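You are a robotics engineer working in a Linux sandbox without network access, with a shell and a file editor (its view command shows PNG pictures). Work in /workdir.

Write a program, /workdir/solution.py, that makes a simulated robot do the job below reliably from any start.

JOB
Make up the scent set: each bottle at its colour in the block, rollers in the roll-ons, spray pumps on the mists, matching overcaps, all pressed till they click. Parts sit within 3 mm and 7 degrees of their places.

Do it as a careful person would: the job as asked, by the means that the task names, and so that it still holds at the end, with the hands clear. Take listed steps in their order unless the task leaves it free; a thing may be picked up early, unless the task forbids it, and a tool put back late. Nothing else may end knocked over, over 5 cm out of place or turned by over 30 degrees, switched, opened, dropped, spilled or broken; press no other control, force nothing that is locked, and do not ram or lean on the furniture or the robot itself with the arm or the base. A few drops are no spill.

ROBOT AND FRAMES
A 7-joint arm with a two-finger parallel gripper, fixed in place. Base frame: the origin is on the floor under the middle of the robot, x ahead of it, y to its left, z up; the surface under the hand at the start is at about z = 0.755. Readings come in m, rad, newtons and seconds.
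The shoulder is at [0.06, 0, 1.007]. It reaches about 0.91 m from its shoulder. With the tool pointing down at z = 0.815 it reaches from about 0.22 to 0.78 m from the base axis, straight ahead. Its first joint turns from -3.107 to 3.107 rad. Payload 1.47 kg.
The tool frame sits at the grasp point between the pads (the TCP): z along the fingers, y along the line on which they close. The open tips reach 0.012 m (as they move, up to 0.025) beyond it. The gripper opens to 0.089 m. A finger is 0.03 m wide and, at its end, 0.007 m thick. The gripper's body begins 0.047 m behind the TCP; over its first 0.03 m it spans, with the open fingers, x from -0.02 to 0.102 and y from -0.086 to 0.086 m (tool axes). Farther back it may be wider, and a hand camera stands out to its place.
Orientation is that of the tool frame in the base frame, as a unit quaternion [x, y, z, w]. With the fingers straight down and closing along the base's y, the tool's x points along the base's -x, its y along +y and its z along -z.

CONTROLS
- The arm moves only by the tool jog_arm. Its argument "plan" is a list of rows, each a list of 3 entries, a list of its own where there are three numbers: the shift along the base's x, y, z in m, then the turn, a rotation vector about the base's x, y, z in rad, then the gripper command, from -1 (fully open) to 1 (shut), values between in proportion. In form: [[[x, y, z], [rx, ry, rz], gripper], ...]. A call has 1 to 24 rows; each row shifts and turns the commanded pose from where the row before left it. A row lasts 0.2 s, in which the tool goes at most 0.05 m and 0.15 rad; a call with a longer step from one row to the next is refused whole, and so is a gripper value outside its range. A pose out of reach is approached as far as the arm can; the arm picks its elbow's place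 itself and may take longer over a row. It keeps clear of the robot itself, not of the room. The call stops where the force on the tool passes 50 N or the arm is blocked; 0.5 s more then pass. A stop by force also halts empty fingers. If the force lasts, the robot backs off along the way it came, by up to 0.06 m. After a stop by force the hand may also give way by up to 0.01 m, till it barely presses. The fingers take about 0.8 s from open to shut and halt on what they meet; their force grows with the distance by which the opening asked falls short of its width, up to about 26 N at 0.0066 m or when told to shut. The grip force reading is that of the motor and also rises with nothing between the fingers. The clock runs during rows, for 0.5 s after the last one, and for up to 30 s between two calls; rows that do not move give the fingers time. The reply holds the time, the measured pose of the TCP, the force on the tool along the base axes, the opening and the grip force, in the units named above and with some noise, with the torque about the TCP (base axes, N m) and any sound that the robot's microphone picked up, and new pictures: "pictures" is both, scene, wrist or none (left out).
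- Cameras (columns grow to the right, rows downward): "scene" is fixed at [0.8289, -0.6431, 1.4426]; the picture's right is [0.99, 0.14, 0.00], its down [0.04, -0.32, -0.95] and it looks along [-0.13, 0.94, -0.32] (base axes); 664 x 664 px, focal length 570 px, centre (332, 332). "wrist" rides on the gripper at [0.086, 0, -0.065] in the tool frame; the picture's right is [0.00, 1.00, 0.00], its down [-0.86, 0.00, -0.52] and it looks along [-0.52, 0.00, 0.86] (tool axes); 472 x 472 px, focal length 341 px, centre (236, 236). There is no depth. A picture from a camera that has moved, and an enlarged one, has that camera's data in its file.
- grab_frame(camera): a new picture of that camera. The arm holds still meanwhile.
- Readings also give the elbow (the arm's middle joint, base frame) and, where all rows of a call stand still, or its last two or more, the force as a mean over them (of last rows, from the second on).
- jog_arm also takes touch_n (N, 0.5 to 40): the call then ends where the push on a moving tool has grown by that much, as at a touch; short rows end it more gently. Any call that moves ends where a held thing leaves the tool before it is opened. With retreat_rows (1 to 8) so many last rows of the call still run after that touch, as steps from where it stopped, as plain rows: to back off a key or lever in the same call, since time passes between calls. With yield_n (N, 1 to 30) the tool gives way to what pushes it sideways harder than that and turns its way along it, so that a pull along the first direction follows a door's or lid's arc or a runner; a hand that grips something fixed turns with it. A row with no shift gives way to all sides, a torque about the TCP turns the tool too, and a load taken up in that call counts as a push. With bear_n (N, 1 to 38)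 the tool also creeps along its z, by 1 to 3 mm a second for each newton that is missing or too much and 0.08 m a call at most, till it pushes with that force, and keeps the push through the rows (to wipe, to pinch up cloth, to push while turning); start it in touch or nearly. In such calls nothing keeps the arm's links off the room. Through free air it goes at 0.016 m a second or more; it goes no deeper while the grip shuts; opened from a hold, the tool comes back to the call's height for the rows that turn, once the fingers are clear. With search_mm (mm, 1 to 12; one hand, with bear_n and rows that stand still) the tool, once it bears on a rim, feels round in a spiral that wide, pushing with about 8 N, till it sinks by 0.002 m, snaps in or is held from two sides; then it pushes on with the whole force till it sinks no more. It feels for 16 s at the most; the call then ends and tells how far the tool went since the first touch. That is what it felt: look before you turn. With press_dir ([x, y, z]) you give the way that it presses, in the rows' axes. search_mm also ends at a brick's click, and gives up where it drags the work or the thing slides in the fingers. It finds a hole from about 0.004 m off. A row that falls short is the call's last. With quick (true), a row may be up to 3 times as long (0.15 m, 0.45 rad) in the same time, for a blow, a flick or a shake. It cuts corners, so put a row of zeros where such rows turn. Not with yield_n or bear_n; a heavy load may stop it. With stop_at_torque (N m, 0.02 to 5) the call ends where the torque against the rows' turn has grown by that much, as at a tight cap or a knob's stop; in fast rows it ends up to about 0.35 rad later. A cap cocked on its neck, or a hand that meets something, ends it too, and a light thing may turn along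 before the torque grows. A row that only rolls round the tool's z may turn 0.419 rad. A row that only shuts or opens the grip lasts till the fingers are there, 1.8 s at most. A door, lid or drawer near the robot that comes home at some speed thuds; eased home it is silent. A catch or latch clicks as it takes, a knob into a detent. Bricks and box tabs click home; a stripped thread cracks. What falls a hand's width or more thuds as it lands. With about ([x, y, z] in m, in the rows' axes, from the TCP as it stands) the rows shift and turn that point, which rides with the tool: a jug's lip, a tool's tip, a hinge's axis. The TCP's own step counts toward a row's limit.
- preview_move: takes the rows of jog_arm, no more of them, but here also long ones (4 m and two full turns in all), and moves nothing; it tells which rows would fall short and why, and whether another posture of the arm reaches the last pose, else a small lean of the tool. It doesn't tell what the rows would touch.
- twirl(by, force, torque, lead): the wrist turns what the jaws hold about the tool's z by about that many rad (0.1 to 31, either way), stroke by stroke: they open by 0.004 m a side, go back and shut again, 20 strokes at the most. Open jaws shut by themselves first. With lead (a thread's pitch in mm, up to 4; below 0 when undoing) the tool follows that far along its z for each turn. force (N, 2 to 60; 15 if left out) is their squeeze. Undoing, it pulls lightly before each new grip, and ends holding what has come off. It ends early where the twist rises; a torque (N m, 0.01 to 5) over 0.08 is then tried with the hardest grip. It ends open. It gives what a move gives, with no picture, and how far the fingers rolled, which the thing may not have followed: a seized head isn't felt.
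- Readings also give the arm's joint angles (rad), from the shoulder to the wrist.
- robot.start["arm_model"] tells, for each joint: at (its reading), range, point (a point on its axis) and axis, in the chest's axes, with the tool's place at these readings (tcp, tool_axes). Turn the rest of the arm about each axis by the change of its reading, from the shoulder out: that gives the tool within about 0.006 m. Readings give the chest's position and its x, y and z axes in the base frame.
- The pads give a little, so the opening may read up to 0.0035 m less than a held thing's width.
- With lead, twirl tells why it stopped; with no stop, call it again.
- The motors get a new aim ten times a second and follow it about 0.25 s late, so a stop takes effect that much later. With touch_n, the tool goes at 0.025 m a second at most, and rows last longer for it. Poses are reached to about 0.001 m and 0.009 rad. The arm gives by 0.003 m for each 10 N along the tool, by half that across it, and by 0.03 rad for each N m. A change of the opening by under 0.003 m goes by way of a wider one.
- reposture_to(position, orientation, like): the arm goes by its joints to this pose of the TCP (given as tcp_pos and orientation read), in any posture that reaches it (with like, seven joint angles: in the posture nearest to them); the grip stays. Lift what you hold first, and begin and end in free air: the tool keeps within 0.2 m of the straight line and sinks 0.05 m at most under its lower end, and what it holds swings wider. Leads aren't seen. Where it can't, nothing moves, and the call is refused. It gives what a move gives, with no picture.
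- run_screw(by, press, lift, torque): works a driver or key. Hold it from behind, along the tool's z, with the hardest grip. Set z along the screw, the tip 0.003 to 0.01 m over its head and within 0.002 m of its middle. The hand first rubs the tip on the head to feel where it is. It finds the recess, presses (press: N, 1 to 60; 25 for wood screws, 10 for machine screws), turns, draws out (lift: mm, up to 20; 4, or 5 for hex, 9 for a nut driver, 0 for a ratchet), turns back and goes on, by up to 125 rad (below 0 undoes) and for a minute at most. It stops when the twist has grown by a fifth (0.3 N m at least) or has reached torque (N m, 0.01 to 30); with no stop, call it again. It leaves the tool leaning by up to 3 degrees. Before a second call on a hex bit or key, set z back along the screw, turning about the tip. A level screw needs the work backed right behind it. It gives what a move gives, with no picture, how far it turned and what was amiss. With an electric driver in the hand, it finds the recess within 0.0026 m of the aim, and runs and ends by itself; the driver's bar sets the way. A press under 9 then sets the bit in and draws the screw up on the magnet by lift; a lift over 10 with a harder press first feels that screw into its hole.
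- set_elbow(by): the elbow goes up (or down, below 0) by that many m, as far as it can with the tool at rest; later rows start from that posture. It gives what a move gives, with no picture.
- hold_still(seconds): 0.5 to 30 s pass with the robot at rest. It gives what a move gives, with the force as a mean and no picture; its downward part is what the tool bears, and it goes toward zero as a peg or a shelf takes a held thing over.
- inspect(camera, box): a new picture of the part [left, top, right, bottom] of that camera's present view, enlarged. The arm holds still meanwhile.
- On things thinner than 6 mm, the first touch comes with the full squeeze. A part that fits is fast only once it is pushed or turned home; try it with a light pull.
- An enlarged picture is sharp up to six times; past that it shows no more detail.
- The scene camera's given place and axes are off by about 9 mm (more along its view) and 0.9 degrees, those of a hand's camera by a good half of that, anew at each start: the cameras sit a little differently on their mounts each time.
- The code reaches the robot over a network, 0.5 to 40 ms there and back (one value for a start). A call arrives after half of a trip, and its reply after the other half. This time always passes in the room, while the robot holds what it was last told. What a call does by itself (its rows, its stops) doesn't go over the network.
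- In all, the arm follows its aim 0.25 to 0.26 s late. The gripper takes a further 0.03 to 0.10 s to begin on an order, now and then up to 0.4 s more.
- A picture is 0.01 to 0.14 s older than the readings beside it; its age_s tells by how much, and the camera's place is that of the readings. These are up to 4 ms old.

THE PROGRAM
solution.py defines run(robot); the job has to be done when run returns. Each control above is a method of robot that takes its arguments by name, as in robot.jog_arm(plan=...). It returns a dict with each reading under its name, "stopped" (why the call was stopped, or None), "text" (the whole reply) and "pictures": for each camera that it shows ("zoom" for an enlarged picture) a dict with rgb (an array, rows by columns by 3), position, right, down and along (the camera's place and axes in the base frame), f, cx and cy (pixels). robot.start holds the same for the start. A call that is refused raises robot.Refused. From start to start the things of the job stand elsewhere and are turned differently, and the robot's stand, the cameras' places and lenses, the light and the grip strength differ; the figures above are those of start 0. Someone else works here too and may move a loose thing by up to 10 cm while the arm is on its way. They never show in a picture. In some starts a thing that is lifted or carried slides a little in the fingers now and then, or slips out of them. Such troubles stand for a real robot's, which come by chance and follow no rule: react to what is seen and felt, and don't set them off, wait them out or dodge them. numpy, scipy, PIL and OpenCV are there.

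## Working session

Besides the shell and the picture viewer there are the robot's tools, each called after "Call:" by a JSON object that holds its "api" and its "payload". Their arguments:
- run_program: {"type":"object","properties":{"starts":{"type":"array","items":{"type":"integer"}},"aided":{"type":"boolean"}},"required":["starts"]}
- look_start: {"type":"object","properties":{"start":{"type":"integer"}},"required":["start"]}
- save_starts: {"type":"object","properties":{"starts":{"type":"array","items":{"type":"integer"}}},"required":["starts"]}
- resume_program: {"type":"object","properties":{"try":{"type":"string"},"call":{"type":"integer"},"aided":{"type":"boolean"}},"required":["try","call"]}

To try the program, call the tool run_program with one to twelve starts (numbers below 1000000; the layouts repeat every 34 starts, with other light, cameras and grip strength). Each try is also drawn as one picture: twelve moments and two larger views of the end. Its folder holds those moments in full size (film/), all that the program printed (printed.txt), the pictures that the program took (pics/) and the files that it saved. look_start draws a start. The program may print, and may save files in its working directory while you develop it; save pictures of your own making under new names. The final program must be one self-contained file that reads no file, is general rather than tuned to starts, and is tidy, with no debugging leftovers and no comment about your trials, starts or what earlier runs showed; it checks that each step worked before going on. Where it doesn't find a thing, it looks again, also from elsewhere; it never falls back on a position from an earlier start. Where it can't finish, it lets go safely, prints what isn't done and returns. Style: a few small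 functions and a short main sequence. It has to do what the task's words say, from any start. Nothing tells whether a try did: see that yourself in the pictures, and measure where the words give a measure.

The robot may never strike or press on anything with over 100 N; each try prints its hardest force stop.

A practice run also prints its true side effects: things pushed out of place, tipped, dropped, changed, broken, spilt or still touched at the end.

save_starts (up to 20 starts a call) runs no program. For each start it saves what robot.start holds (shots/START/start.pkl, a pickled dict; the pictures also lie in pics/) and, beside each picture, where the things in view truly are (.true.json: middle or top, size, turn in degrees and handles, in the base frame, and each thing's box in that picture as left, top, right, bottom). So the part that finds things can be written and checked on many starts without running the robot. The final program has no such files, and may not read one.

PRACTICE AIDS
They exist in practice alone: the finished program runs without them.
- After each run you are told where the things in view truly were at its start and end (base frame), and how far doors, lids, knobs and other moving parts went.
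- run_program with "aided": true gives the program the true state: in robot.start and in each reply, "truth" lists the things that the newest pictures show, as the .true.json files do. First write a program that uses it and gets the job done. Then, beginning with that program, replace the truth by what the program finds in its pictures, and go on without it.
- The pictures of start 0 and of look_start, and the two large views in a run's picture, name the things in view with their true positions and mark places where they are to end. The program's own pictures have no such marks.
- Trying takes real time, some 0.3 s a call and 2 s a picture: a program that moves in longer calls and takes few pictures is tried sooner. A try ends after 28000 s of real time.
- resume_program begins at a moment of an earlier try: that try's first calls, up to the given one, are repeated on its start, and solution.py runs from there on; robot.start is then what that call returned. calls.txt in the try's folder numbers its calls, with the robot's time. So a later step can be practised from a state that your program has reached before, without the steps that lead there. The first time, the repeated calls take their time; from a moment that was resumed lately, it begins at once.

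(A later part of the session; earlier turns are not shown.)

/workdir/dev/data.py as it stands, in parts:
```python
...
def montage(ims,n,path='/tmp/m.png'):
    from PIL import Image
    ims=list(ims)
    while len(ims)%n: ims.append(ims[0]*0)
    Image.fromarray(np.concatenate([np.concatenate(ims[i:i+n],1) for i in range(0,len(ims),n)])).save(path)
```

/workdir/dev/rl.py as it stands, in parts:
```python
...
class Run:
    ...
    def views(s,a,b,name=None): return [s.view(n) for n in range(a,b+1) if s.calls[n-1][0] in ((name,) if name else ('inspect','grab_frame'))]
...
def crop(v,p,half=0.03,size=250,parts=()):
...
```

Call:
{"api": "run_program", "payload": {"starts": [102,105,106,107,108,110,112,114,116,118,128,129], "aided": true}}

```text
start 102: the program ran to its end; ended at 1236 s after 927 calls; force stops 0; side effects: stir bar was pushed out of place; picture: runs/015_start102/film.png
truly, at the start (base frame, m): walnut scent block middle [0.376, 0.459, 0.768], turned -39.0 degrees; pink scent bottle middle [0.132, 0.656, 0.794], turned 108.0 degrees; blue scent bottle middle [0.222, 0.436, 0.785], turned 60.0 degrees; yellow scent bottle middle [0.235, 0.706, 0.794], turned 112.0 degrees; purple scent bottle middle [0.182, 0.488, 0.785], turned 106.0 degrees; green scent bottle middle [0.024, 0.643, 0.785], turned -49.0 degrees; roller ball plug middle [0.346, 0.331, 0.767], turned -105.0 degrees; spray pump middle [0.528, 0.11, 0.764], turned 17.0 degrees; roller ball plug middle [0.717, 0.279, 0.762], turned 3.0 degrees; spray pump middle [0.622, 0.082, 0.765], turned -69.0 degrees; roller ball plug middle [0.509, 0.454, 0.767], turned -120.0 degrees; pink overcap middle [0.629, 0.196, 0.78], turned 63.0 degrees; blue overcap middle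 [0.554, 0.316, 0.782], turned -130.0 degrees; yellow overcap middle [0.679, 0.164, 0.78], turned -44.0 degrees; purple overcap middle [0.624, 0.321, 0.773], turned 73.0 degrees; green overcap middle [0.573, 0.243, 0.78], turned -49.0 degrees
truly, at the end (base frame, m): walnut scent block middle [0.376, 0.459, 0.768], turned -39.0 degrees; pink scent bottle middle [0.307, 0.532, 0.794], turned 78.0 degrees; blue scent bottle middle [0.345, 0.501, 0.794], turned 104.0 degrees; yellow scent bottle middle [0.385, 0.469, 0.794], turned 95.0 degrees; purple scent bottle middle [0.423, 0.437, 0.794], turned 135.0 degrees; green scent bottle middle [0.461, 0.406, 0.794], turned -35.0 degrees; pink overcap middle [0.307, 0.532, 0.829], turned 137.0 degrees; blue overcap middle [0.345, 0.501, 0.831], turned -71.0 degrees; yellow overcap middle [0.385, 0.469, 0.829], turned 46.0 degrees; purple overcap middle [0.423, 0.437, 0.831], turned 29.0 degrees; green overcap middle [0.461, 0.406, 0.829], turned -79.0 degrees; small funnel middle [0.449, 0.598, 0.78], turned -45.0 degrees; kitchen scale tare button middle [0.59, 0.441, 0.774], slid to -0.0 (shut 0.0, open 0.002); kitchen scale middle [0.611, 0.541, 0.764], turned -45.0 degrees; lab beaker middle [0.693, 0.389, 0.802], turned -45.0 degrees; empty spare bottle middle [0.386, 0.711, 0.79], turned 115.0 degrees
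truly, parts that move: kitchen scale tare button slides from 0 (shut) to 2 (open) mm: -0 at the start, -0 to -0 on the way, -0 at the end
Setback: the fingers met something on the way.
Setback: the fingers met something on the way.
Setback: the overcap is no longer where it was.

start 105: the program ran to its end; ended at 1122 s after 819 calls; force stops 0; side effects: none; picture: runs/015_start105/film.png
truly, at the start (base frame, m): walnut scent block middle [0.282, 0.403, 0.768], turned -40.0 degrees; pink scent bottle middle [0.078, 0.724, 0.785], turned 24.0 degrees; blue scent bottle middle [0.111, 0.475, 0.794], turned -172.0 degrees; yellow scent bottle middle [0.153, 0.652, 0.785], turned 138.0 degrees; purple scent bottle middle [0.044, 0.497, 0.794], turned 75.0 degrees; green scent bottle middle [0.039, 0.589, 0.794], turned -50.0 degrees; roller ball plug middle [0.331, 0.195, 0.767], turned -144.0 degrees; spray pump middle [0.437, 0.127, 0.765], turned 3.0 degrees; roller ball plug middle [0.604, 0.048, 0.767], turned 176.0 degrees; spray pump middle [0.471, 0.057, 0.764], turned 56.0 degrees; roller ball plug middle [0.462, 0.198, 0.776], turned -91.0 degrees; pink overcap middle [0.56, 0.281, 0.771], turned -27.0 degrees; blue overcap middle [0.466, 0.346, 0.767], turned 136.0 degrees; yellow overcap middle [0.574, 0.15, 0.78], turned -45.0 degrees; purple overcap middle [0.509, 0.332, 0.773], turned 67.0 degrees; green overcap middle [0.484, 0.265, 0.78], turned -138.0 degrees
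truly, at the end (base frame, m): walnut scent block middle [0.282, 0.403, 0.768], turned -40.0 degrees; pink scent bottle middle [0.213, 0.477, 0.794], turned 53.0 degrees; blue scent bottle middle [0.252, 0.444, 0.794], turned 159.0 degrees; yellow scent bottle middle [0.29, 0.413, 0.794], turned -177.0 degrees; purple scent bottle middle [0.329, 0.38, 0.794], turned 103.0 degrees; green scent bottle middle [0.367, 0.349, 0.794], turned -95.0 degrees; pink overcap middle [0.213, 0.477, 0.829], turned 18.0 degrees; blue overcap middle [0.252, 0.444, 0.831], turned 120.0 degrees; yellow overcap middle [0.29, 0.413, 0.829], turned 45.0 degrees; purple overcap middle [0.329, 0.38, 0.831], turned -158.0 degrees; green overcap middle [0.367, 0.349, 0.829], turned -167.0 degrees; small funnel middle [0.343, 0.562, 0.78], turned -45.0 degrees; scent bottle board middle [0.059, 0.567, 0.762], turned -40.0 degrees; empty spare bottle middle [0.221, 0.675, 0.79], turned -5.0 degrees; empty spare bottle middle [0.28, 0.675, 0.79], turned 115.0 degrees; kitchen scale tare button middle [0.483, 0.406, 0.774], slid to -0.0 (shut 0.0, open 0.002)
truly, parts that move: kitchen scale tare button slides from 0 (shut) to 2 (open) mm: -0 at the start, -0 to -0 on the way, -0 at the end
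Setback: the roller is no longer where it was.

start 106: the program ran to its end; ended at 1182 s after 861 calls; force stops 0; side effects: none; picture: runs/015_start106/film.png
truly, at the start (base frame, m): walnut scent block middle [0.435, 0.391, 0.768], turned -23.0 degrees; pink scent bottle middle [0.279, 0.629, 0.794], turned -112.0 degrees; blue scent bottle middle [0.22, 0.448, 0.785], turned -142.0 degrees; yellow scent bottle middle [0.325, 0.536, 0.794], turned -85.0 degrees; purple scent bottle middle [0.155, 0.518, 0.785], turned -63.0 degrees; green scent bottle middle [0.12, 0.671, 0.785], turned -134.0 degrees; roller ball plug middle [0.752, 0.247, 0.762], turned -74.0 degrees; spray pump middle [0.607, 0.135, 0.773], turned 143.0 degrees; roller ball plug middle [0.628, 0.029, 0.767], turned -90.0 degrees; spray pump middle [0.723, 0.059, 0.773], turned 133.0 degrees; roller ball plug middle [0.861, 0.018, 0.767], turned 21.0 degrees; pink overcap middle [0.708, 0.111, 0.78], turned -87.0 degrees; blue overcap middle [0.614, 0.319, 0.767], turned 177.0 degrees; yellow overcap middle [0.788, 0.123, 0.78], turned 16.0 degrees; purple overcap middle [0.683, 0.284, 0.773], turned 165.0 degrees; green overcap middle [0.636, 0.216, 0.78], turned 31.0 degrees
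truly, at the end (base frame, m): walnut scent block middle [0.435, 0.391, 0.768], turned -23.0 degrees; pink scent bottle middle [0.348, 0.441, 0.794], turned -127.0 degrees; blue scent bottle middle [0.393, 0.422, 0.794], turned 143.0 degrees; yellow scent bottle middle [0.44, 0.403, 0.794], turned -99.0 degrees; purple scent bottle middle [0.486, 0.383, 0.794], turned -143.0 degrees; green scent bottle middle [0.532, 0.364, 0.794], turned -177.0 degrees; pink overcap middle [0.348, 0.441, 0.829], turned -27.0 degrees; blue overcap middle [0.393, 0.422, 0.831], turned 152.0 degrees; yellow overcap middle [0.44, 0.403, 0.829], turned 32.0 degrees; purple overcap middle [0.486, 0.383, 0.831], turned 151.0 degrees; green overcap middle [0.532, 0.364, 0.829], turned 23.0 degrees; small funnel middle [0.52, 0.527, 0.78], turned -45.0 degrees; scent bottle board middle [0.255, 0.566, 0.762], turned -45.0 degrees; empty spare bottle middle [0.399, 0.64, 0.79], turned -5.0 degrees; empty spare bottle middle [0.457, 0.64, 0.79], turned 115.0 degrees; bottle rack middle [0.428, 0.64, 0.766], turned -45.0 degrees
Setback: the overcap is no longer where it was.

start 107: the program ran to its end; ended at 1166 s after 875 calls; force stops 0; side effects: none; picture: runs/015_start107/film.png
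truly, at the start (base frame, m): walnut scent block middle [0.425, 0.511, 0.768], turned -41.0 degrees; pink scent bottle middle [0.285, 0.787, 0.767], turned 149.0 degrees; blue scent bottle middle [0.255, 0.537, 0.785], turned -134.0 degrees; yellow scent bottle middle [0.278, 0.672, 0.794], turned -44.0 degrees; purple scent bottle middle [0.167, 0.628, 0.767], turned -43.0 degrees; green scent bottle middle [0.198, 0.588, 0.785], turned 121.0 degrees; roller ball plug middle [0.38, 0.425, 0.767], turned -25.0 degrees; spray pump middle [0.62, 0.252, 0.773], turned 48.0 degrees; roller ball plug middle [0.703, 0.11, 0.767], turned 76.0 degrees; spray pump middle [0.649, 0.16, 0.779], turned -29.0 degrees; roller ball plug middle [0.46, 0.283, 0.767], turned 42.0 degrees; pink overcap middle [0.685, 0.254, 0.78], turned -45.0 degrees; blue overcap middle [0.57, 0.387, 0.782], turned -13.0 degrees; yellow overcap middle [0.695, 0.208, 0.78], turned -61.0 degrees; purple overcap middle [0.646, 0.409, 0.773], turned -61.0 degrees; green overcap middle [0.691, 0.352, 0.771], turned -172.0 degrees
truly, at the end (base frame, m): walnut scent block middle [0.425, 0.511, 0.768], turned -41.0 degrees; yellow scent bottle middle [0.434, 0.52, 0.794], turned -60.0 degrees; purple scent bottle middle [0.471, 0.487, 0.794], turned 116.0 degrees; green scent bottle middle [0.509, 0.454, 0.794], turned 90.0 degrees; yellow overcap middle [0.434, 0.52, 0.829], turned 29.0 degrees; purple overcap middle [0.471, 0.487, 0.831], turned 14.0 degrees; green overcap middle [0.509, 0.454, 0.829], turned -143.0 degrees; kitchen scale tare button middle [0.625, 0.477, 0.774], slid to -0.0 (shut 0.0, open 0.002); small funnel middle [0.484, 0.633, 0.78], turned -45.0 degrees; kitchen scale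 middle [0.647, 0.577, 0.764], turned -45.0 degrees; lab beaker middle [0.728, 0.425, 0.802], turned -45.0 degrees; closure board middle [0.627, 0.267, 0.782], turned -45.0 degrees; broken old cap middle [0.565, 0.721, 0.763], turned -45.0 degrees; empty spare bottle middle [0.421, 0.746, 0.79], turned 115.0 degrees; heat knob middle [0.814, 0.51, 0.788], turned to 0.0 degrees (shut 0.0, open 180.0); bottle rack middle [0.392, 0.746, 0.766], turned -45.0 degrees
truly, parts that move: kitchen scale tare button slides from 0 (shut) to 2 (open) mm: -0 at the start, -0 to -0 on the way, -0 at the end; heat knob turns from 0 (shut) to 180 (open) degrees: 0 at the start, 0 to 0 on the way, 0 at the end
Setback: the overcap is no longer where it was.

start 108: the program ran to its end; ended at 980 s after 696 calls; force stops 0; side effects: none; picture: runs/015_start108/film.png
truly, at the start (base frame, m): walnut scent block middle [0.423, 0.448, 0.768], turned -40.0 degrees; pink scent bottle middle [0.261, 0.747, 0.767], turned -45.0 degrees; blue scent bottle middle [0.27, 0.444, 0.785], turned 170.0 degrees; yellow scent bottle middle [0.284, 0.619, 0.794], turned -45.0 degrees; purple scent bottle middle [0.122, 0.586, 0.767], turned 133.0 degrees; green scent bottle middle [0.111, 0.687, 0.767], turned -136.0 degrees; roller ball plug middle [0.537, 0.224, 0.767], turned -18.0 degrees; spray pump middle [0.605, 0.14, 0.764], turned -43.0 degrees; roller ball plug middle [0.496, 0.511, 0.767], turned -143.0 degrees; spray pump middle [0.638, 0.106, 0.764], turned -5.0 degrees; roller ball plug middle [0.445, 0.288, 0.767], turned 176.0 degrees; pink overcap middle [0.716, 0.221, 0.78], turned -45.0 degrees; blue overcap middle [0.674, 0.359, 0.773],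 turned -167.0 degrees; yellow overcap middle [0.826, 0.172, 0.767], turned -94.0 degrees; purple overcap middle [0.645, 0.292, 0.782], turned -45.0 degrees; green overcap middle [0.749, 0.265, 0.771], turned 141.0 degrees
truly, at the end (base frame, m): walnut scent block middle [0.423, 0.448, 0.768], turned -40.0 degrees; pink scent bottle middle [0.355, 0.523, 0.794], turned -145.0 degrees; blue scent bottle middle [0.394, 0.49, 0.794], turned -145.0 degrees; yellow scent bottle middle [0.431, 0.458, 0.794], turned -75.0 degrees; purple scent bottle middle [0.47, 0.425, 0.794], turned -171.0 degrees; green scent bottle middle [0.508, 0.394, 0.794], turned -114.0 degrees; pink overcap middle [0.355, 0.523, 0.829], turned 45.0 degrees; blue overcap middle [0.394, 0.49, 0.831], turned -77.0 degrees; yellow overcap middle [0.432, 0.458, 0.829], turned 3.0 degrees; purple overcap middle [0.47, 0.425, 0.831], turned -60.0 degrees; green overcap middle [0.508, 0.394, 0.829], turned 112.0 degrees; small funnel middle [0.519, 0.598, 0.78], turned -45.0 degrees; kitchen scale tare button middle [0.66, 0.441, 0.774], slid to -0.0 (shut 0.0, open 0.002); empty spare bottle middle [0.398, 0.711, 0.79], turned -5.0 degrees; empty spare bottle middle [0.457, 0.711, 0.79], turned 115.0 degrees; scent bottle board middle [0.236, 0.622, 0.762], turned -45.0 degrees
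truly, parts that move: kitchen scale tare button slides from 0 (shut) to 2 (open) mm: -0 at the start, -0 to -0 on the way, -0 at the end

start 110: the program ran to its end; ended at 915 s after 657 calls; force stops 0; side effects: none; picture: runs/015_start110/film.png
truly, at the start (base frame, m): walnut scent block middle [0.394, 0.374, 0.768], turned -47.0 degrees; pink scent bottle middle [0.162, 0.682, 0.794], turned 31.0 degrees; blue scent bottle middle [0.262, 0.378, 0.785], turned -143.0 degrees; yellow scent bottle middle [0.196, 0.594, 0.794], turned -94.0 degrees; purple scent bottle middle [0.07, 0.566, 0.785], turned -130.0 degrees; green scent bottle middle [0.025, 0.637, 0.785], turned -80.0 degrees; roller ball plug middle [0.388, 0.499, 0.767], turned -146.0 degrees; spray pump middle [0.6, 0.105, 0.8], turned -45.0 degrees; roller ball plug middle [0.646, -0.011, 0.767], turned -134.0 degrees; spray pump middle [0.624, 0.03, 0.765], turned -71.0 degrees; roller ball plug middle [0.5, 0.365, 0.767], turned -126.0 degrees; pink overcap middle [0.679, 0.195, 0.767], turned 126.0 degrees; blue overcap middle [0.571, 0.312, 0.773], turned 138.0 degrees; yellow overcap middle [0.711, 0.107, 0.78], turned 10.0 degrees; purple overcap middle [0.629, 0.284, 0.773], turned 3.0 degrees; green overcap middle [0.597, 0.162, 0.78], turned 97.0 degrees
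truly, at the end (base frame, m): walnut scent block middle [0.394, 0.374, 0.768], turned -47.0 degrees; pink scent bottle middle [0.335, 0.455, 0.794], turned 17.0 degrees; blue scent bottle middle [0.369, 0.419, 0.794], turned -97.0 degrees; yellow scent bottle middle [0.403, 0.382, 0.794], turned -124.0 degrees; purple scent bottle middle [0.437, 0.345, 0.794], turned 126.0 degrees; green scent bottle middle [0.471, 0.31, 0.794], turned -82.0 degrees; pink overcap middle [0.335, 0.455, 0.829], turned 75.0 degrees; blue overcap middle [0.369, 0.419, 0.831], turned -151.0 degrees; yellow overcap middle [0.403, 0.382, 0.829], turned 84.0 degrees; purple overcap middle [0.437, 0.345, 0.831], turned 79.0 degrees; green overcap middle [0.471, 0.31, 0.829], turned 95.0 degrees; small funnel middle [0.449, 0.527, 0.78], turned -45.0 degrees; empty spare bottle middle [0.328, 0.64, 0.79], turned -5.0 degrees; empty spare bottle middle [0.386, 0.64, 0.79], turned 115.0 degrees; bottle rack middle [0.357, 0.64, 0.766], turned -45.0 degrees; empty spare bottle middle [0.298, 0.669, 0.79], turned -45.0 degrees

start 112: the program ran to its end; ended at 1101 s after 829 calls; force stops 0; side effects: none; picture: runs/015_start112/film.png
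truly, at the start (base frame, m): walnut scent block middle [0.326, 0.416, 0.768], turned -24.0 degrees; pink scent bottle middle [0.111, 0.623, 0.794], turned -89.0 degrees; blue scent bottle middle [0.145, 0.418, 0.785], turned 100.0 degrees; yellow scent bottle middle [0.213, 0.567, 0.794], turned -23.0 degrees; purple scent bottle middle [0.101, 0.493, 0.785], turned 122.0 degrees; green scent bottle middle [0.003, 0.672, 0.785], turned 155.0 degrees; roller ball plug middle [0.502, 0.322, 0.767], turned 40.0 degrees; spray pump middle [0.52, 0.057, 0.764], turned -159.0 degrees; roller ball plug middle [0.388, 0.217, 0.767], turned -124.0 degrees; spray pump middle [0.582, 0.05, 0.773], turned 77.0 degrees; roller ball plug middle [0.685, 0.17, 0.767], turned 57.0 degrees; pink overcap middle [0.616, 0.279, 0.771], turned 27.0 degrees; blue overcap middle [0.504, 0.222, 0.782], turned 155.0 degrees; yellow overcap middle [0.656, 0.077, 0.78], turned 111.0 degrees; purple overcap middle [0.583, 0.25, 0.767], turned -40.0 degrees; green overcap middle [0.578, 0.174, 0.78], turned -40.0 degrees
truly, at the end (base frame, m): walnut scent block middle [0.326, 0.416, 0.768], turned -24.0 degrees; pink scent bottle middle [0.24, 0.469, 0.794], turned -104.0 degrees; blue scent bottle middle [0.285, 0.448, 0.794], turned 24.0 degrees; yellow scent bottle middle [0.331, 0.427, 0.794], turned -38.0 degrees; purple scent bottle middle [0.377, 0.406, 0.794], turned 36.0 degrees; green scent bottle middle [0.422, 0.386, 0.794], turned 112.0 degrees; pink overcap middle [0.24, 0.469, 0.829], turned 102.0 degrees; blue overcap middle [0.285, 0.448, 0.831], turned 156.0 degrees; yellow overcap middle [0.331, 0.427, 0.829], turned 110.0 degrees; purple overcap middle [0.377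, 0.406, 0.831], turned 27.0 degrees; green overcap middle [0.422, 0.386, 0.829], turned -40.0 degrees; small funnel middle [0.413, 0.562, 0.78], turned -45.0 degrees; kitchen scale tare button middle [0.554, 0.406, 0.774], slid to -0.0 (shut 0.0, open 0.002); kitchen scale middle [0.576, 0.506, 0.764], turned -45.0 degrees; lab beaker middle [0.657, 0.354, 0.802], turned -45.0 degrees; empty spare bottle middle [0.351, 0.675, 0.79], turned 115.0 degrees
truly, parts that move: kitchen scale tare button slides from 0 (shut) to 2 (open) mm: -0 at the start, -0 to -0 on the way, -0 at the end
Setback: the overcap is no longer where it was.

start 114: the program ran to its end; ended at 1185 s after 896 calls; force stops 0; side effects: none; picture: runs/015_start114/film.png
truly, at the start (base frame, m): walnut scent block middle [0.396, 0.396, 0.768], turned -45.0 degrees; pink scent bottle middle [0.18, 0.699, 0.785], turned -22.0 degrees; blue scent bottle middle [0.125, 0.478, 0.785], turned -130.0 degrees; yellow scent bottle middle [0.276, 0.613, 0.775], turned -27.0 degrees; purple scent bottle middle [0.059, 0.555, 0.767], turned -42.0 degrees; green scent bottle middle [0.06, 0.639, 0.785], turned -53.0 degrees; roller ball plug middle [0.363, 0.233, 0.767], turned 127.0 degrees; spray pump middle [0.52, 0.087, 0.773], turned -140.0 degrees; roller ball plug middle [0.557, 0.266, 0.767], turned 20.0 degrees; spray pump middle [0.591, -0.024, 0.764], turned -84.0 degrees; roller ball plug middle [0.51, 0.375, 0.767], turned -50.0 degrees; pink overcap middle [0.576, 0.103, 0.78], turned 83.0 degrees; blue overcap middle [0.496, 0.224, 0.782], turned -43.0 degrees; yellow overcap middle [0.666, 0.102, 0.78], turned -57.0 degrees; purple overcap middle [0.533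, 0.189, 0.782], turned -43.0 degrees; green overcap middle [0.631, 0.266, 0.771], turned -144.0 degrees
truly, at the end (base frame, m): walnut scent block middle [0.396, 0.396, 0.768], turned -45.0 degrees; pink scent bottle middle [0.334, 0.476, 0.794], turned 8.0 degrees; blue scent bottle middle [0.37, 0.44, 0.794], turned -150.0 degrees; yellow scent bottle middle [0.405, 0.405, 0.794], turned -63.0 degrees; purple scent bottle middle [0.44, 0.369, 0.794], turned 15.0 degrees; green scent bottle middle [0.475, 0.334, 0.794], turned -97.0 degrees; spray pump middle [0.591, -0.024, 0.764], turned -84.0 degrees; pink overcap middle [0.334, 0.476, 0.829], turned 178.0 degrees; blue overcap middle [0.369, 0.44, 0.831], turned 47.0 degrees; yellow overcap middle [0.405, 0.405, 0.829], turned 32.0 degrees; purple overcap middle [0.533, 0.189, 0.782], turned -44.0 degrees; green overcap middle [0.475, 0.334, 0.829], turned -127.0 degrees; kitchen scale tare button middle [0.59, 0.371, 0.774], slid to -0.0 (shut 0.0, open 0.002); small funnel middle [0.449, 0.527, 0.78], turned -45.0 degrees; kitchen scale middle [0.611, 0.47, 0.764], turned -45.0 degrees; lab beaker middle [0.693, 0.318, 0.802], turned -45.0 degrees
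truly, parts that move: kitchen scale tare button slides from 0 (shut) to 2 (open) mm: -0 at the start, -0 to -0 on the way, -0 at the end
Setback: the fingers met something on the way.
Setback: the fingers met something on the way.
Setback: the fingers met something on the way.
Setback: the fingers met something on the way.
Setback: the fingers met something on the way.
Setback: the fingers met something on the way.
Setback: the fingers met something on the way.
Setback: the overcap is no longer where it was.
Not done: the spray pump at the purple place.
Not done: the overcap at the purple place.

start 116: the program ran to its end; ended at 882 s after 654 calls; force stops 0; side effects: none; picture: runs/015_start116/film.png
truly, at the start (base frame, m): walnut scent block middle [0.367, 0.434, 0.768], turned 99.0 degrees; pink scent bottle middle [0.172, 0.671, 0.794], turned 19.0 degrees; blue scent bottle middle [0.188, 0.492, 0.785], turned -64.0 degrees; yellow scent bottle middle [0.22, 0.638, 0.794], turned 85.0 degrees; purple scent bottle middle [0.101, 0.581, 0.785], turned 10.0 degrees; green scent bottle middle [0.059, 0.672, 0.785], turned 143.0 degrees; roller ball plug middle [0.558, 0.223, 0.776], turned -9.0 degrees; spray pump middle [0.542, 0.112, 0.764], turned 173.0 degrees; roller ball plug middle [0.445, 0.23, 0.767], turned -107.0 degrees; spray pump middle [0.616, 0.086, 0.764], turned 80.0 degrees; roller ball plug middle [0.72, 0.102, 0.767], turned -112.0 degrees; pink overcap middle [0.645, 0.221, 0.78], turned -45.0 degrees; blue overcap middle [0.561, 0.388, 0.773], turned 88.0 degrees; yellow overcap middle [0.68, 0.186, 0.78], turned -45.0 degrees; purple overcap middle [0.607, 0.346, 0.767], turned 135.0 degrees; green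 overcap middle [0.609, 0.256, 0.78], turned -45.0 degrees
truly, at the end (base frame, m): walnut scent block middle [0.367, 0.434, 0.768], turned 99.0 degrees; pink scent bottle middle [0.371, 0.333, 0.794], turned -10.0 degrees; blue scent bottle middle [0.364, 0.383, 0.794], turned -80.0 degrees; yellow scent bottle middle [0.356, 0.432, 0.794], turned 71.0 degrees; purple scent bottle middle [0.347, 0.482, 0.794], turned -18.0 degrees; green scent bottle middle [0.339, 0.531, 0.794], turned 128.0 degrees; pink overcap middle [0.371, 0.333, 0.829], turned 32.0 degrees; blue overcap middle [0.364, 0.383, 0.831], turned 119.0 degrees; yellow overcap middle [0.356, 0.432, 0.829], turned 1.0 degrees; purple overcap middle [0.347, 0.482, 0.831], turned 29.0 degrees; green overcap middle [0.339, 0.531, 0.829], turned -15.0 degrees; small funnel middle [0.449, 0.598, 0.78], turned -45.0 degrees; scent bottle board middle [0.206, 0.627, 0.762], turned -45.0 degrees; empty spare bottle middle [0.328, 0.711, 0.79], turned -5.0 degrees; empty spare bottle middle [0.386, 0.711, 0.79], turned 115.0 degrees; bottle rack middle [0.357, 0.711, 0.766], turned -45.0 degrees

start 118: the program ran to its end; ended at 1172 s after 805 calls; force stops 0; side effects: none; picture: runs/015_start118/film.png
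truly, at the start (base frame, m): walnut scent block middle [0.394, 0.346, 0.768], turned -55.0 degrees; pink scent bottle middle [0.244, 0.598, 0.767], turned -37.0 degrees; blue scent bottle middle [0.185, 0.368, 0.767], turned 166.0 degrees; yellow scent bottle middle [0.288, 0.544, 0.78], turned 115.0 degrees; purple scent bottle middle [0.181, 0.483, 0.794], turned -141.0 degrees; green scent bottle middle [0.072, 0.613, 0.785], turned 106.0 degrees; roller ball plug middle [0.573, -0.022, 0.767], turned -119.0 degrees; spray pump middle [0.616, 0.036, 0.773], turned 175.0 degrees; roller ball plug middle [0.73, -0.007, 0.767], turned 123.0 degrees; spray pump middle [0.587, -0.071, 0.764], turned -11.0 degrees; roller ball plug middle [0.322, 0.219, 0.767], turned 117.0 degrees; pink overcap middle [0.645, 0.079, 0.78], turned -45.0 degrees; blue overcap middle [0.55, 0.194, 0.782], turned -8.0 degrees; yellow overcap middle [0.702, 0.093, 0.771], turned 168.0 degrees; purple overcap middle [0.595, 0.168, 0.782], turned 180.0 degrees; green overcap middle [0.61, 0.115, 0.78], turned -45.0 degrees
truly, at the end (base frame, m): walnut scent block middle [0.394, 0.346, 0.768], turned -55.0 degrees; pink scent bottle middle [0.348, 0.435, 0.794], turned 75.0 degrees; blue scent bottle middle [0.376, 0.394, 0.794], turned 40.0 degrees; yellow scent bottle middle [0.405, 0.354, 0.794], turned -6.0 degrees; purple scent bottle middle [0.432, 0.312, 0.794], turned -170.0 degrees; green scent bottle middle [0.461, 0.27, 0.794], turned 104.0 degrees; pink overcap middle [0.348, 0.435, 0.829], turned 45.0 degrees; blue overcap middle [0.376, 0.394, 0.831], turned 38.0 degrees; yellow overcap middle [0.405, 0.354, 0.829], turned -117.0 degrees; purple overcap middle [0.432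, 0.312, 0.831], turned -105.0 degrees; green overcap middle [0.461, 0.27, 0.829], turned 45.0 degrees; small funnel middle [0.449, 0.456, 0.78], turned -45.0 degrees; kitchen scale tare button middle [0.59, 0.3, 0.774], slid to -0.0 (shut 0.0, open 0.002); empty spare bottle middle [0.387, 0.569, 0.79], turned 115.0 degrees; kitchen scale middle [0.612, 0.4, 0.764], turned -45.0 degrees; bottle rack middle [0.358, 0.569, 0.766], turned -45.0 degrees
truly, parts that move: kitchen scale tare button slides from 0 (shut) to 2 (open) mm: -0 at the start, -0 to -0 on the way, -0 at the end

start 128: the program ran to its end; ended at 1015 s after 703 calls; force stops 0; side effects: none; picture: runs/015_start128/film.png
truly, at the start (base frame, m): walnut scent block middle [0.321, 0.478, 0.768], turned -36.0 degrees; pink scent bottle middle [0.115, 0.772, 0.785], turned -21.0 degrees; blue scent bottle middle [0.092, 0.506, 0.767], turned -38.0 degrees; yellow scent bottle middle [0.233, 0.665, 0.776], turned -60.0 degrees; purple scent bottle middle [-0.009, 0.599, 0.785], turned 43.0 degrees; green scent bottle middle [0.053, 0.807, 0.785], turned 100.0 degrees; roller ball plug middle [0.479, 0.384, 0.767], turned -48.0 degrees; spray pump middle [0.521, 0.2, 0.773], turned -19.0 degrees; roller ball plug middle [0.196, 0.479, 0.767], turned -12.0 degrees; spray pump middle [0.496, 0.098, 0.764], turned -64.0 degrees; roller ball plug middle [0.402, 0.275, 0.776], turned 116.0 degrees; pink overcap middle [0.601, 0.279, 0.767], turned -48.0 degrees; blue overcap middle [0.469, 0.321, 0.782], turned -46.0 degrees; yellow overcap middle [0.58, 0.182, 0.78], turned -132.0 degrees; purple overcap middle [0.504, 0.285, 0.782], turned -46.0 degrees; green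 overcap middle [0.539, 0.249, 0.78], turned -46.0 degrees
truly, at the end (base frame, m): walnut scent block middle [0.321, 0.478, 0.768], turned -36.0 degrees; pink scent bottle middle [0.247, 0.547, 0.794], turned -6.0 degrees; blue scent bottle middle [0.287, 0.517, 0.794], turned 47.0 degrees; yellow scent bottle middle [0.328, 0.488, 0.794], turned 174.0 degrees; purple scent bottle middle [0.368, 0.458, 0.794], turned -47.0 degrees; green scent bottle middle [0.409, 0.428, 0.794], turned 10.0 degrees; pink overcap middle [0.247, 0.547, 0.829], turned -14.0 degrees; blue overcap middle [0.287, 0.517, 0.831], turned -1.0 degrees; yellow overcap middle [0.328, 0.488, 0.829], turned -27.0 degrees; purple overcap middle [0.368, 0.458, 0.831], turned 60.0 degrees; green overcap middle [0.409, 0.428, 0.829], turned -76.0 degrees; empty spare bottle middle [0.257, 0.711, 0.79], turned -5.0 degrees; small funnel middle [0.378, 0.598, 0.78], turned -45.0 degrees; scent bottle board middle [0.113, 0.636, 0.762], turned -45.0 degrees; empty spare bottle middle [0.315, 0.711, 0.79], turned 115.0 degrees; bottle rack middle [0.286, 0.711, 0.766], turned -45.0 degrees

start 129: the program ran to its end; ended at 841 s after 614 calls; force stops 0; side effects: none; picture: runs/015_start129/film.png
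truly, at the start (base frame, m): walnut scent block middle [0.29, 0.484, 0.768], turned -36.0 degrees; pink scent bottle middle [0.071, 0.767, 0.794], turned 102.0 degrees; blue scent bottle middle [0.153, 0.565, 0.777], turned 134.0 degrees; yellow scent bottle middle [0.096, 0.694, 0.794], turned -166.0 degrees; purple scent bottle middle [-0.03, 0.621, 0.785], turned -55.0 degrees; green scent bottle middle [-0.018, 0.694, 0.794], turned -25.0 degrees; roller ball plug middle [0.616, 0.246, 0.767], turned -17.0 degrees; spray pump middle [0.447, 0.159, 0.764], turned -99.0 degrees; roller ball plug middle [0.284, 0.309, 0.767], turned 151.0 degrees; spray pump middle [0.495, 0.122, 0.764], turned 141.0 degrees; roller ball plug middle [0.341, 0.249, 0.767], turned -153.0 degrees; pink overcap middle [0.533, 0.355, 0.771], turned 95.0 degrees; blue overcap middle [0.414, 0.357, 0.782], turned -42.0 degrees; yellow overcap middle [0.559, 0.196, 0.78], turned 109.0 degrees; purple overcap middle [0.498, 0.392, 0.773], turned 6.0 degrees; green overcap middle [0.477, 0.281, 0.78], turned 89.0 degrees
truly, at the end (base frame, m): walnut scent block middle [0.29, 0.485, 0.768], turned -36.0 degrees; pink scent bottle middle [0.217, 0.553, 0.794], turned 87.0 degrees; blue scent bottle middle [0.257, 0.524, 0.794], turned -61.0 degrees; yellow scent bottle middle [0.298, 0.495, 0.794], turned 166.0 degrees; purple scent bottle middle [0.338, 0.465, 0.794], turned -39.0 degrees; green scent bottle middle [0.379, 0.435, 0.794], turned -54.0 degrees; pink overcap middle [0.217, 0.553, 0.829], turned -175.0 degrees; blue overcap middle [0.257, 0.524, 0.831], turned 3.0 degrees; yellow overcap middle [0.297, 0.495, 0.829], turned -162.0 degrees; purple overcap middle [0.338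, 0.465, 0.831], turned 126.0 degrees; green overcap middle [0.379, 0.435, 0.829], turned 59.0 degrees; small funnel middle [0.343, 0.633, 0.78], turned -45.0 degrees; empty spare bottle middle [0.221, 0.746, 0.79], turned -5.0 degrees; empty spare bottle middle [0.28, 0.746, 0.79], turned 115.0 degrees; bottle rack middle [0.251, 0.746, 0.766], turned -45.0 degrees; scent bottle board middle [0.077, 0.691, 0.762], turned -45.0 degrees
```

```bash
cd /workdir/dev; python lg.py 015_start102; echo ------; python lg.py 015_start114 | cut -c1-170
```

```text
557 GRASP roller [716.9 279.2 762.7] ax 87 sc 0.63 cost 11.32 direct w 14 tilt 37 roll 15 a -53 [-10. -0. 25.5] t 3.7
563 {t3} | 2: T | F [-0.4 0.1 1.2] z 791.3
576 fit [716.9 279.2 762.7] -> roller [716.8 279.2 762.8] ax 89 sc 0.69 3 ~roller d[-0.2 0.2 0.8] tilt 90
576 SETBACK met something on the way
579 GRASP roller [716.8 279.2 762.8] ax 89 sc 0.69 cost 12.64 direct w 14 tilt 36 roll -0 a -53 [-10. -0. 25.5] t 3.5
584 {t3} | 4: T | F [0.1 0. 0.6] z 795.3
597 fit [716.8 279.2 762.8] -> roller [716.8 279.3 762.8] ax 89 sc 0.67 3 ~roller d[-0.2 0.3 0.8] tilt 90
597 SETBACK met something on the way
722 GRASP overca pink [629.6 195.9 780.9] ax 0 sc 0.77 cost 0.03 direct w 25 tilt 0 roll 0 a 0 [0. 0. 9.5] t 3.1
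741 SETBACK the overcap is no longer where it was
858 fit [601. 237. 797.7] -> overca pink [599.9 237.2 781. ] ax 0 sc 0.78 3 ~pink overcap d[-0.1 0.2 1. ] tilt 0
858 SURVEY cpu 21 table 754.7 3 loose; missing []
------
511 GRASP spray [590.7 -24.5 763.9] ax 90 sc 0.88 cost 4.59 RESTAGE w 19 tilt 0 roll -0 a 90 [-14. 0. 17.5] t 0.6
516 {t3} | 5: T | F [-0.1 -0.7 -1.1] z 787.7
529 fit [590.7 -24.5 763.9] -> spray [590.7 -24.6 764. ] ax 90 sc 0.88 3 ~spray pump d[-0.3 -0.6 -0. ] tilt 90
529 SETBACK met something on the way
532 GRASP spray [590.7 -24.6 764. ] ax 90 sc 0.88 cost 10.63 direct w 19 tilt 42 roll 30 a 60 [-19. 0. 32.5] t 1.3
538 {t3} | 2: T | F [0. -0.6 0.3] z 789.6
552 fit [590.7 -24.6 764. ] -> spray [590.4 -24.6 763.9] ax 90 sc 0.87 3 ~spray pump d[-0.6 -0.6 -0.1] tilt 90
552 SETBACK met something on the way
555 GRASP spray [590.4 -24.6 763.9] ax 90 sc 0.87 cost 12.12 direct w 19 tilt 41 roll 30 a 60 [-19. 0. 32.5] t 1.4
561 {t3} | 2: T | F [-0.4 0.4 1.1] z 789.7
574 fit [590.4 -24.6 763.9] -> spray [590.6 -24.3 764. ] ax 90 sc 0.87 3 ~spray pump d[-0.4 -0.3 0. ] tilt 90
574 SETBACK met something on the way
577 GRASP spray [590.6 -24.3 764. ] ax 90 sc 0.87 cost 13.62 direct w 19 tilt 41 roll 30 a 60 [-19. 0. 32.5] t 1.4
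584 {t3} | 2: T | F [-0.8 0.4 1. ] z 789.4
598 fit [590.6 -24.3 764. ] -> spray [590.5 -24.6 763.9] ax 90 sc 0.86 3 ~spray pump d[-0.5 -0.6 -0.1] tilt 90
598 SETBACK met something on the way
601 GRASP spray [590.5 -24.6 763.9] ax 90 sc 0.86 cost 15.12 direct w 19 tilt 41 roll 30 a 60 [-19. 0. 32.5] t 1.3
608 {t3} | 2: T | F [0.4 0.3 -0.4] z 789.8
622 fit [590.5 -24.6 763.9] -> spray [590.7 -24.6 763.9] ax 90 sc 0.86 3 ~spray pump d[-0.3 -0.6 -0.1] tilt 90
622 SETBACK met something on the way
625 GRASP spray [590.7 -24.6 763.9] ax 90 sc 0.86 cost 16.61 direct w 19 tilt 41 roll 30 a 60 [-19. 0. 32.5] t 1.3
631 {t3} | 1: T | F [-0.9 -0.7 0.4] z 789.6
645 fit [590.7 -24.6 763.9] -> spray [590.7 -24.5 764.3] ax 90 sc 0.88 3 ~spray pump d[-0.3 -0.5 0.3] tilt 90
645 SETBACK met something on the way
648 GRASP spray [590.7 -24.5 764.3] ax 90 sc 0.88 cost 18.11 direct w 19 tilt 42 roll 30 a 60 [-19. 0. 32.5] t 1.4
654 {t3} | 1: T | F [0.6 0.4 0. ] z 789.5
668 fit [590.7 -24.5 764.3] -> spray [590.6 -24.5 763.8] ax 90 sc 0.88 3 ~spray pump d[-0.4 -0.5 -0.2] tilt 90
668 SETBACK met something on the way
694 GRASP overca pink [576.7 103. 780.6] ax 0 sc 0.80 cost 0.08 direct w 25 tilt 0 roll 0 a 0 [-5. 0. 10.5] t 3.0
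697 inplace1 -0.10 overca pink [576.7 103. 780.6] ax 0 sc 0.80 ~none
707 flipped
707 SETBACK the overcap is no longer where it was
824 fit [634. 93. 785.7] -> overca pink [631.3 94.3 780.3] ax 0 sc 0.75 3 ~pink overcap d[0.3 0.3 0.3] tilt 0
824 SURVEY cpu 20 table 753.7 5 loose; missing []
```

```bash
cd /workdir/dev; for s in 105 106 107 112; do echo == $s; python lg.py 015_start$s | grep -v " fit " | cut -c1-150 | head -14; done; cat rl.py
```

```text
== 105
385 GRASP roller [462.3 198.3 776.2] ax 0 sc 0.81 cost 1.02 direct w 14 tilt 0 roll 0 a 0 [0. 0. 21.5] t 0.9
405 SETBACK the roller is no longer where it was
522 SURVEY cpu 20 table 754.6 10 loose; missing []
== 106
626 GRASP overca green [636.1 216.6 780.8] ax 0 sc 0.68 cost 0.02 direct w 25 tilt 0 roll 0 a 0 [0. 0. 9.5] t 2.1
645 flipped
645 SETBACK the overcap is no longer where it was
762 SURVEY cpu 20 table 754.7 3 loose; missing []
== 107
699 GRASP overca green [691. 352.2 771.7] ax 0 sc 0.68 cost 0.07 direct w 25 tilt 7 roll 0 a 7 [0. 0. 11.5] t 1.3
704 {t3} | 4: T | F [-0.1 -0.3 0.9] z 814.3
735 flipped
735 SETBACK the overcap is no longer where it was
852 SURVEY cpu 20 table 754.2 1 loose; missing []
== 112
563 GRASP overca green [578.8 174. 780.8] ax 0 sc 0.67 cost 0.02 direct w 25 tilt 0 roll 0 a 0 [0. 0. 9.5] t 2.4
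583 flipped
583 SETBACK the overcap is no longer where it was
700 SURVEY cpu 21 table 754.5 4 loose; missing []
"""run loader"""
import pickle,glob,os,numpy as np
from PIL import Image
from sol import *
from data import montage
np.set_printoptions(precision=1,suppress=True,linewidth=200)
class Run:
    def __init__(s,name):
        s.d=f'/workdir/runs/{name}'; s.calls=pickle.load(open(s.d+'/calls.pkl','rb')); s.start=pickle.load(open(s.d+'/start.pkl','rb'))
        s.surveys=sorted(int(f.split('survey')[-1][:-4]) for f in glob.glob(s.d+'/survey*.pkl'))
        fs=sorted([f for f in glob.glob(s.d+'/pics/*.png') if '/000_' not in f],key=lambda f:int(os.path.basename(f).split('_')[0]))
        s.files=dict(zip([i+1 for i,c in enumerate(s.calls) if c[2].get('pictures')],fs))
        if s.surveys:
            s.lens=s.survey(s.surveys[0])[-1]; s.old=hasattr(s.lens,'shift')
            if s.old: s.lens.eye=s.lens.shift
    def survey(s,n): return pickle.load(open(f'{s.d}/survey{n}.pkl','rb'))
    def state(s,n):
        return next(c[2] for c in s.calls[:n][::-1] if 'tcp_pos' in c[2])
    def pose(s,n):
        t=s.state(n); return np.array(t['tcp_pos']),Rotation.from_quat(t['orientation']).as_matrix()
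    def view(s,n):
        (k,p),=s.calls[n-1][2]['pictures'].items()
        return View({**p,'rgb':np.array(Image.open(s.files[n]).convert('RGB'))},np.array(p['position']) if s.old else s.pose(n)[0],s.pose(n)[1],s.lens)
    def views(s,a,b,name=None): return [s.view(n) for n in range(a,b+1) if s.calls[n-1][0] in ((name,) if name else ('inspect','grab_frame'))]
    def truth(s,n): return next(c[2]['truth'] for c in s.calls[:n][::-1] if c[2].get('truth'))
def show(v,parts=(),size=400,cols=((255,0,0),(0,255,0),(0,128,255))):
    im=(v.image()*200).clip(0,255).astype(np.uint8); k=size/len(im); im=cv2.resize(im,(size,size),interpolation=cv2.INTER_AREA)
    for p,c in zip(parts,cols):
        side=unit(np.cross(p.axis,v.eye-p.middle))
        for sg in (1,-1):
            pts=p.middle+np.outer(p.shape.heights-p.shape.length/2,p.axis)+sg*np.outer(p.shape.radii,side)
            cv2.polylines(im,[(((v.project(pts)+.5)*k-.5)*16).astype(np.int32)],False,c,1,cv2.LINE_AA,4)
    return im
def crop(v,p,half=0.03,size=250,parts=()):
    p=np.array(p)*1e-3
    ax=frame(p-v.eye,v.tool_axes[:,1]); px=2*half/size; right,down=ax.T[:2]*px
    im=(v.resample(v.image(),p-(right+down)*size/2,right,down,(size,size))*200).clip(0,255).astype(np.uint8)
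    for q,c in zip(parts,((255,0,0),(0,255,0))):
        side=unit(np.cross(q.axis,v.eye-q.middle))
        for sg in (1,-1):
            pts=q.middle+np.outer(q.shape.heights-q.shape.length/2,q.axis)+sg*np.outer(q.shape.radii,side)
            r=(pts-v.eye)@ax; uv=r[:,:2]/r[:,2:]*np.linalg.norm(p-v.eye)/px+size/2
            cv2.polylines(im,[(uv*16).astype(np.int32)],False,c,1,cv2.LINE_AA,4)
    return im
```

```bash
cd /workdir/dev; python lg.py 015_start107 695 740 | cut -c1-170; python lg.py 015_start107 850 870 | cut -c1-170; cat > t59.py <<'E'
from t24 import *
import glob
ims=[]
r=Run('015_start114'); vs=r.views(517,529,'inspect'); p=[590.7,-24.5,764]
ims+=[crop(v,p,.06,330) for v in vs]
r=Run('015_start102'); vs=r.views(564,576,'inspect'); p=[716.9,279.2,762.7]
ims+=[crop(v,p,.06,330) for v in vs]
montage(ims,3)
E
OMP_NUM_THREADS=1 python t59.py; ls ../runs/015_start114 ../runs/015_start102
```

```text
696 inplace1 0.65 overca purple [470.8 486.7 830.2] ax 0 sc 0.00 ~purple overcap d[-0.2 -0.3 -0.8] tilt 0
699 block [414.8 498.1 781.7] -40.99
699 GRASP overca green [691. 352.2 771.7] ax 0 sc 0.68 cost 0.07 direct w 25 tilt 7 roll 0 a 7 [0. 0. 11.5] t 1.3
702 inplace1 0.65 overca green [691. 352.2 771.7] ax 0 sc 0.68 ~green overcap d[-0. 0.2 0.7] tilt 0
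704 {t3} | 4: T | F [-0.1 -0.3 0.9] z 814.3
717 rej [691. 352.2 771.7] -> overca green [662.7 364. 770.1] ax 104 sc 0.43 3 ~green overcap d[0.7 0. -0.9] tilt 0
735 flipped
735 rej [691. 352.2 771.7] -> overca green [665.8 363.5 774.6] ax 95 sc 0.33 6 ~green overcap d[3.8 -0.5 3.6] tilt 0
735 SETBACK the overcap is no longer where it was
852 fit [661. 366. 767.2] -> overca green [662.5 363.8 771.4] ax 0 sc 0.69 3 ~green overcap d[0.5 -0.2 0.4] tilt 0
852 SURVEY cpu 20 table 754.2 1 loose; missing []
855 block [414.8 498.3 781.7] -41.00
855 GRASP overca green [662.5 363.8 771.4] ax 0 sc 0.69 cost 0.12 direct w 25 tilt 0 roll 0 a 0 [1. 0. 18.5] t 1.8
858 inplace1 0.65 overca green [662.5 363.8 771.4] ax 0 sc 0.69 ~green overcap d[0.5 -0.2 0.4] tilt 0
862 picked w 24.4
867 held overca green [509.3 454.4 876.2] ax 0 sc 0.69 ~green overcap d[0.3 0.4 0.2] tilt 0
869 {t3} | 2: T | F [0.8 0. 1.4] z 848.4
870 {b18} heard snap | | F [-3.9 -4.2 17.8] z 845.8
870 INSERT overcap True off [0.1 2.7 -0.2] True
../runs/015_start102:
calls.pkl
calls.txt
film
film.png
log.txt
pics
plan557.pkl
plan579.pkl
plan600.pkl
printed.txt
sol_used.py
solution.py
start.pkl
survey399.pkl
survey858.pkl

../runs/015_start114:
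calls.pkl
calls.txt
film
film.png
log.txt
pics
plan329.pkl
plan511.pkl
plan532.pkl
plan555.pkl
plan577.pkl
plan601.pkl
plan625.pkl
plan648.pkl
printed.txt
sol_used.py
solution.py
start.pkl
survey255.pkl
survey824.pkl
```

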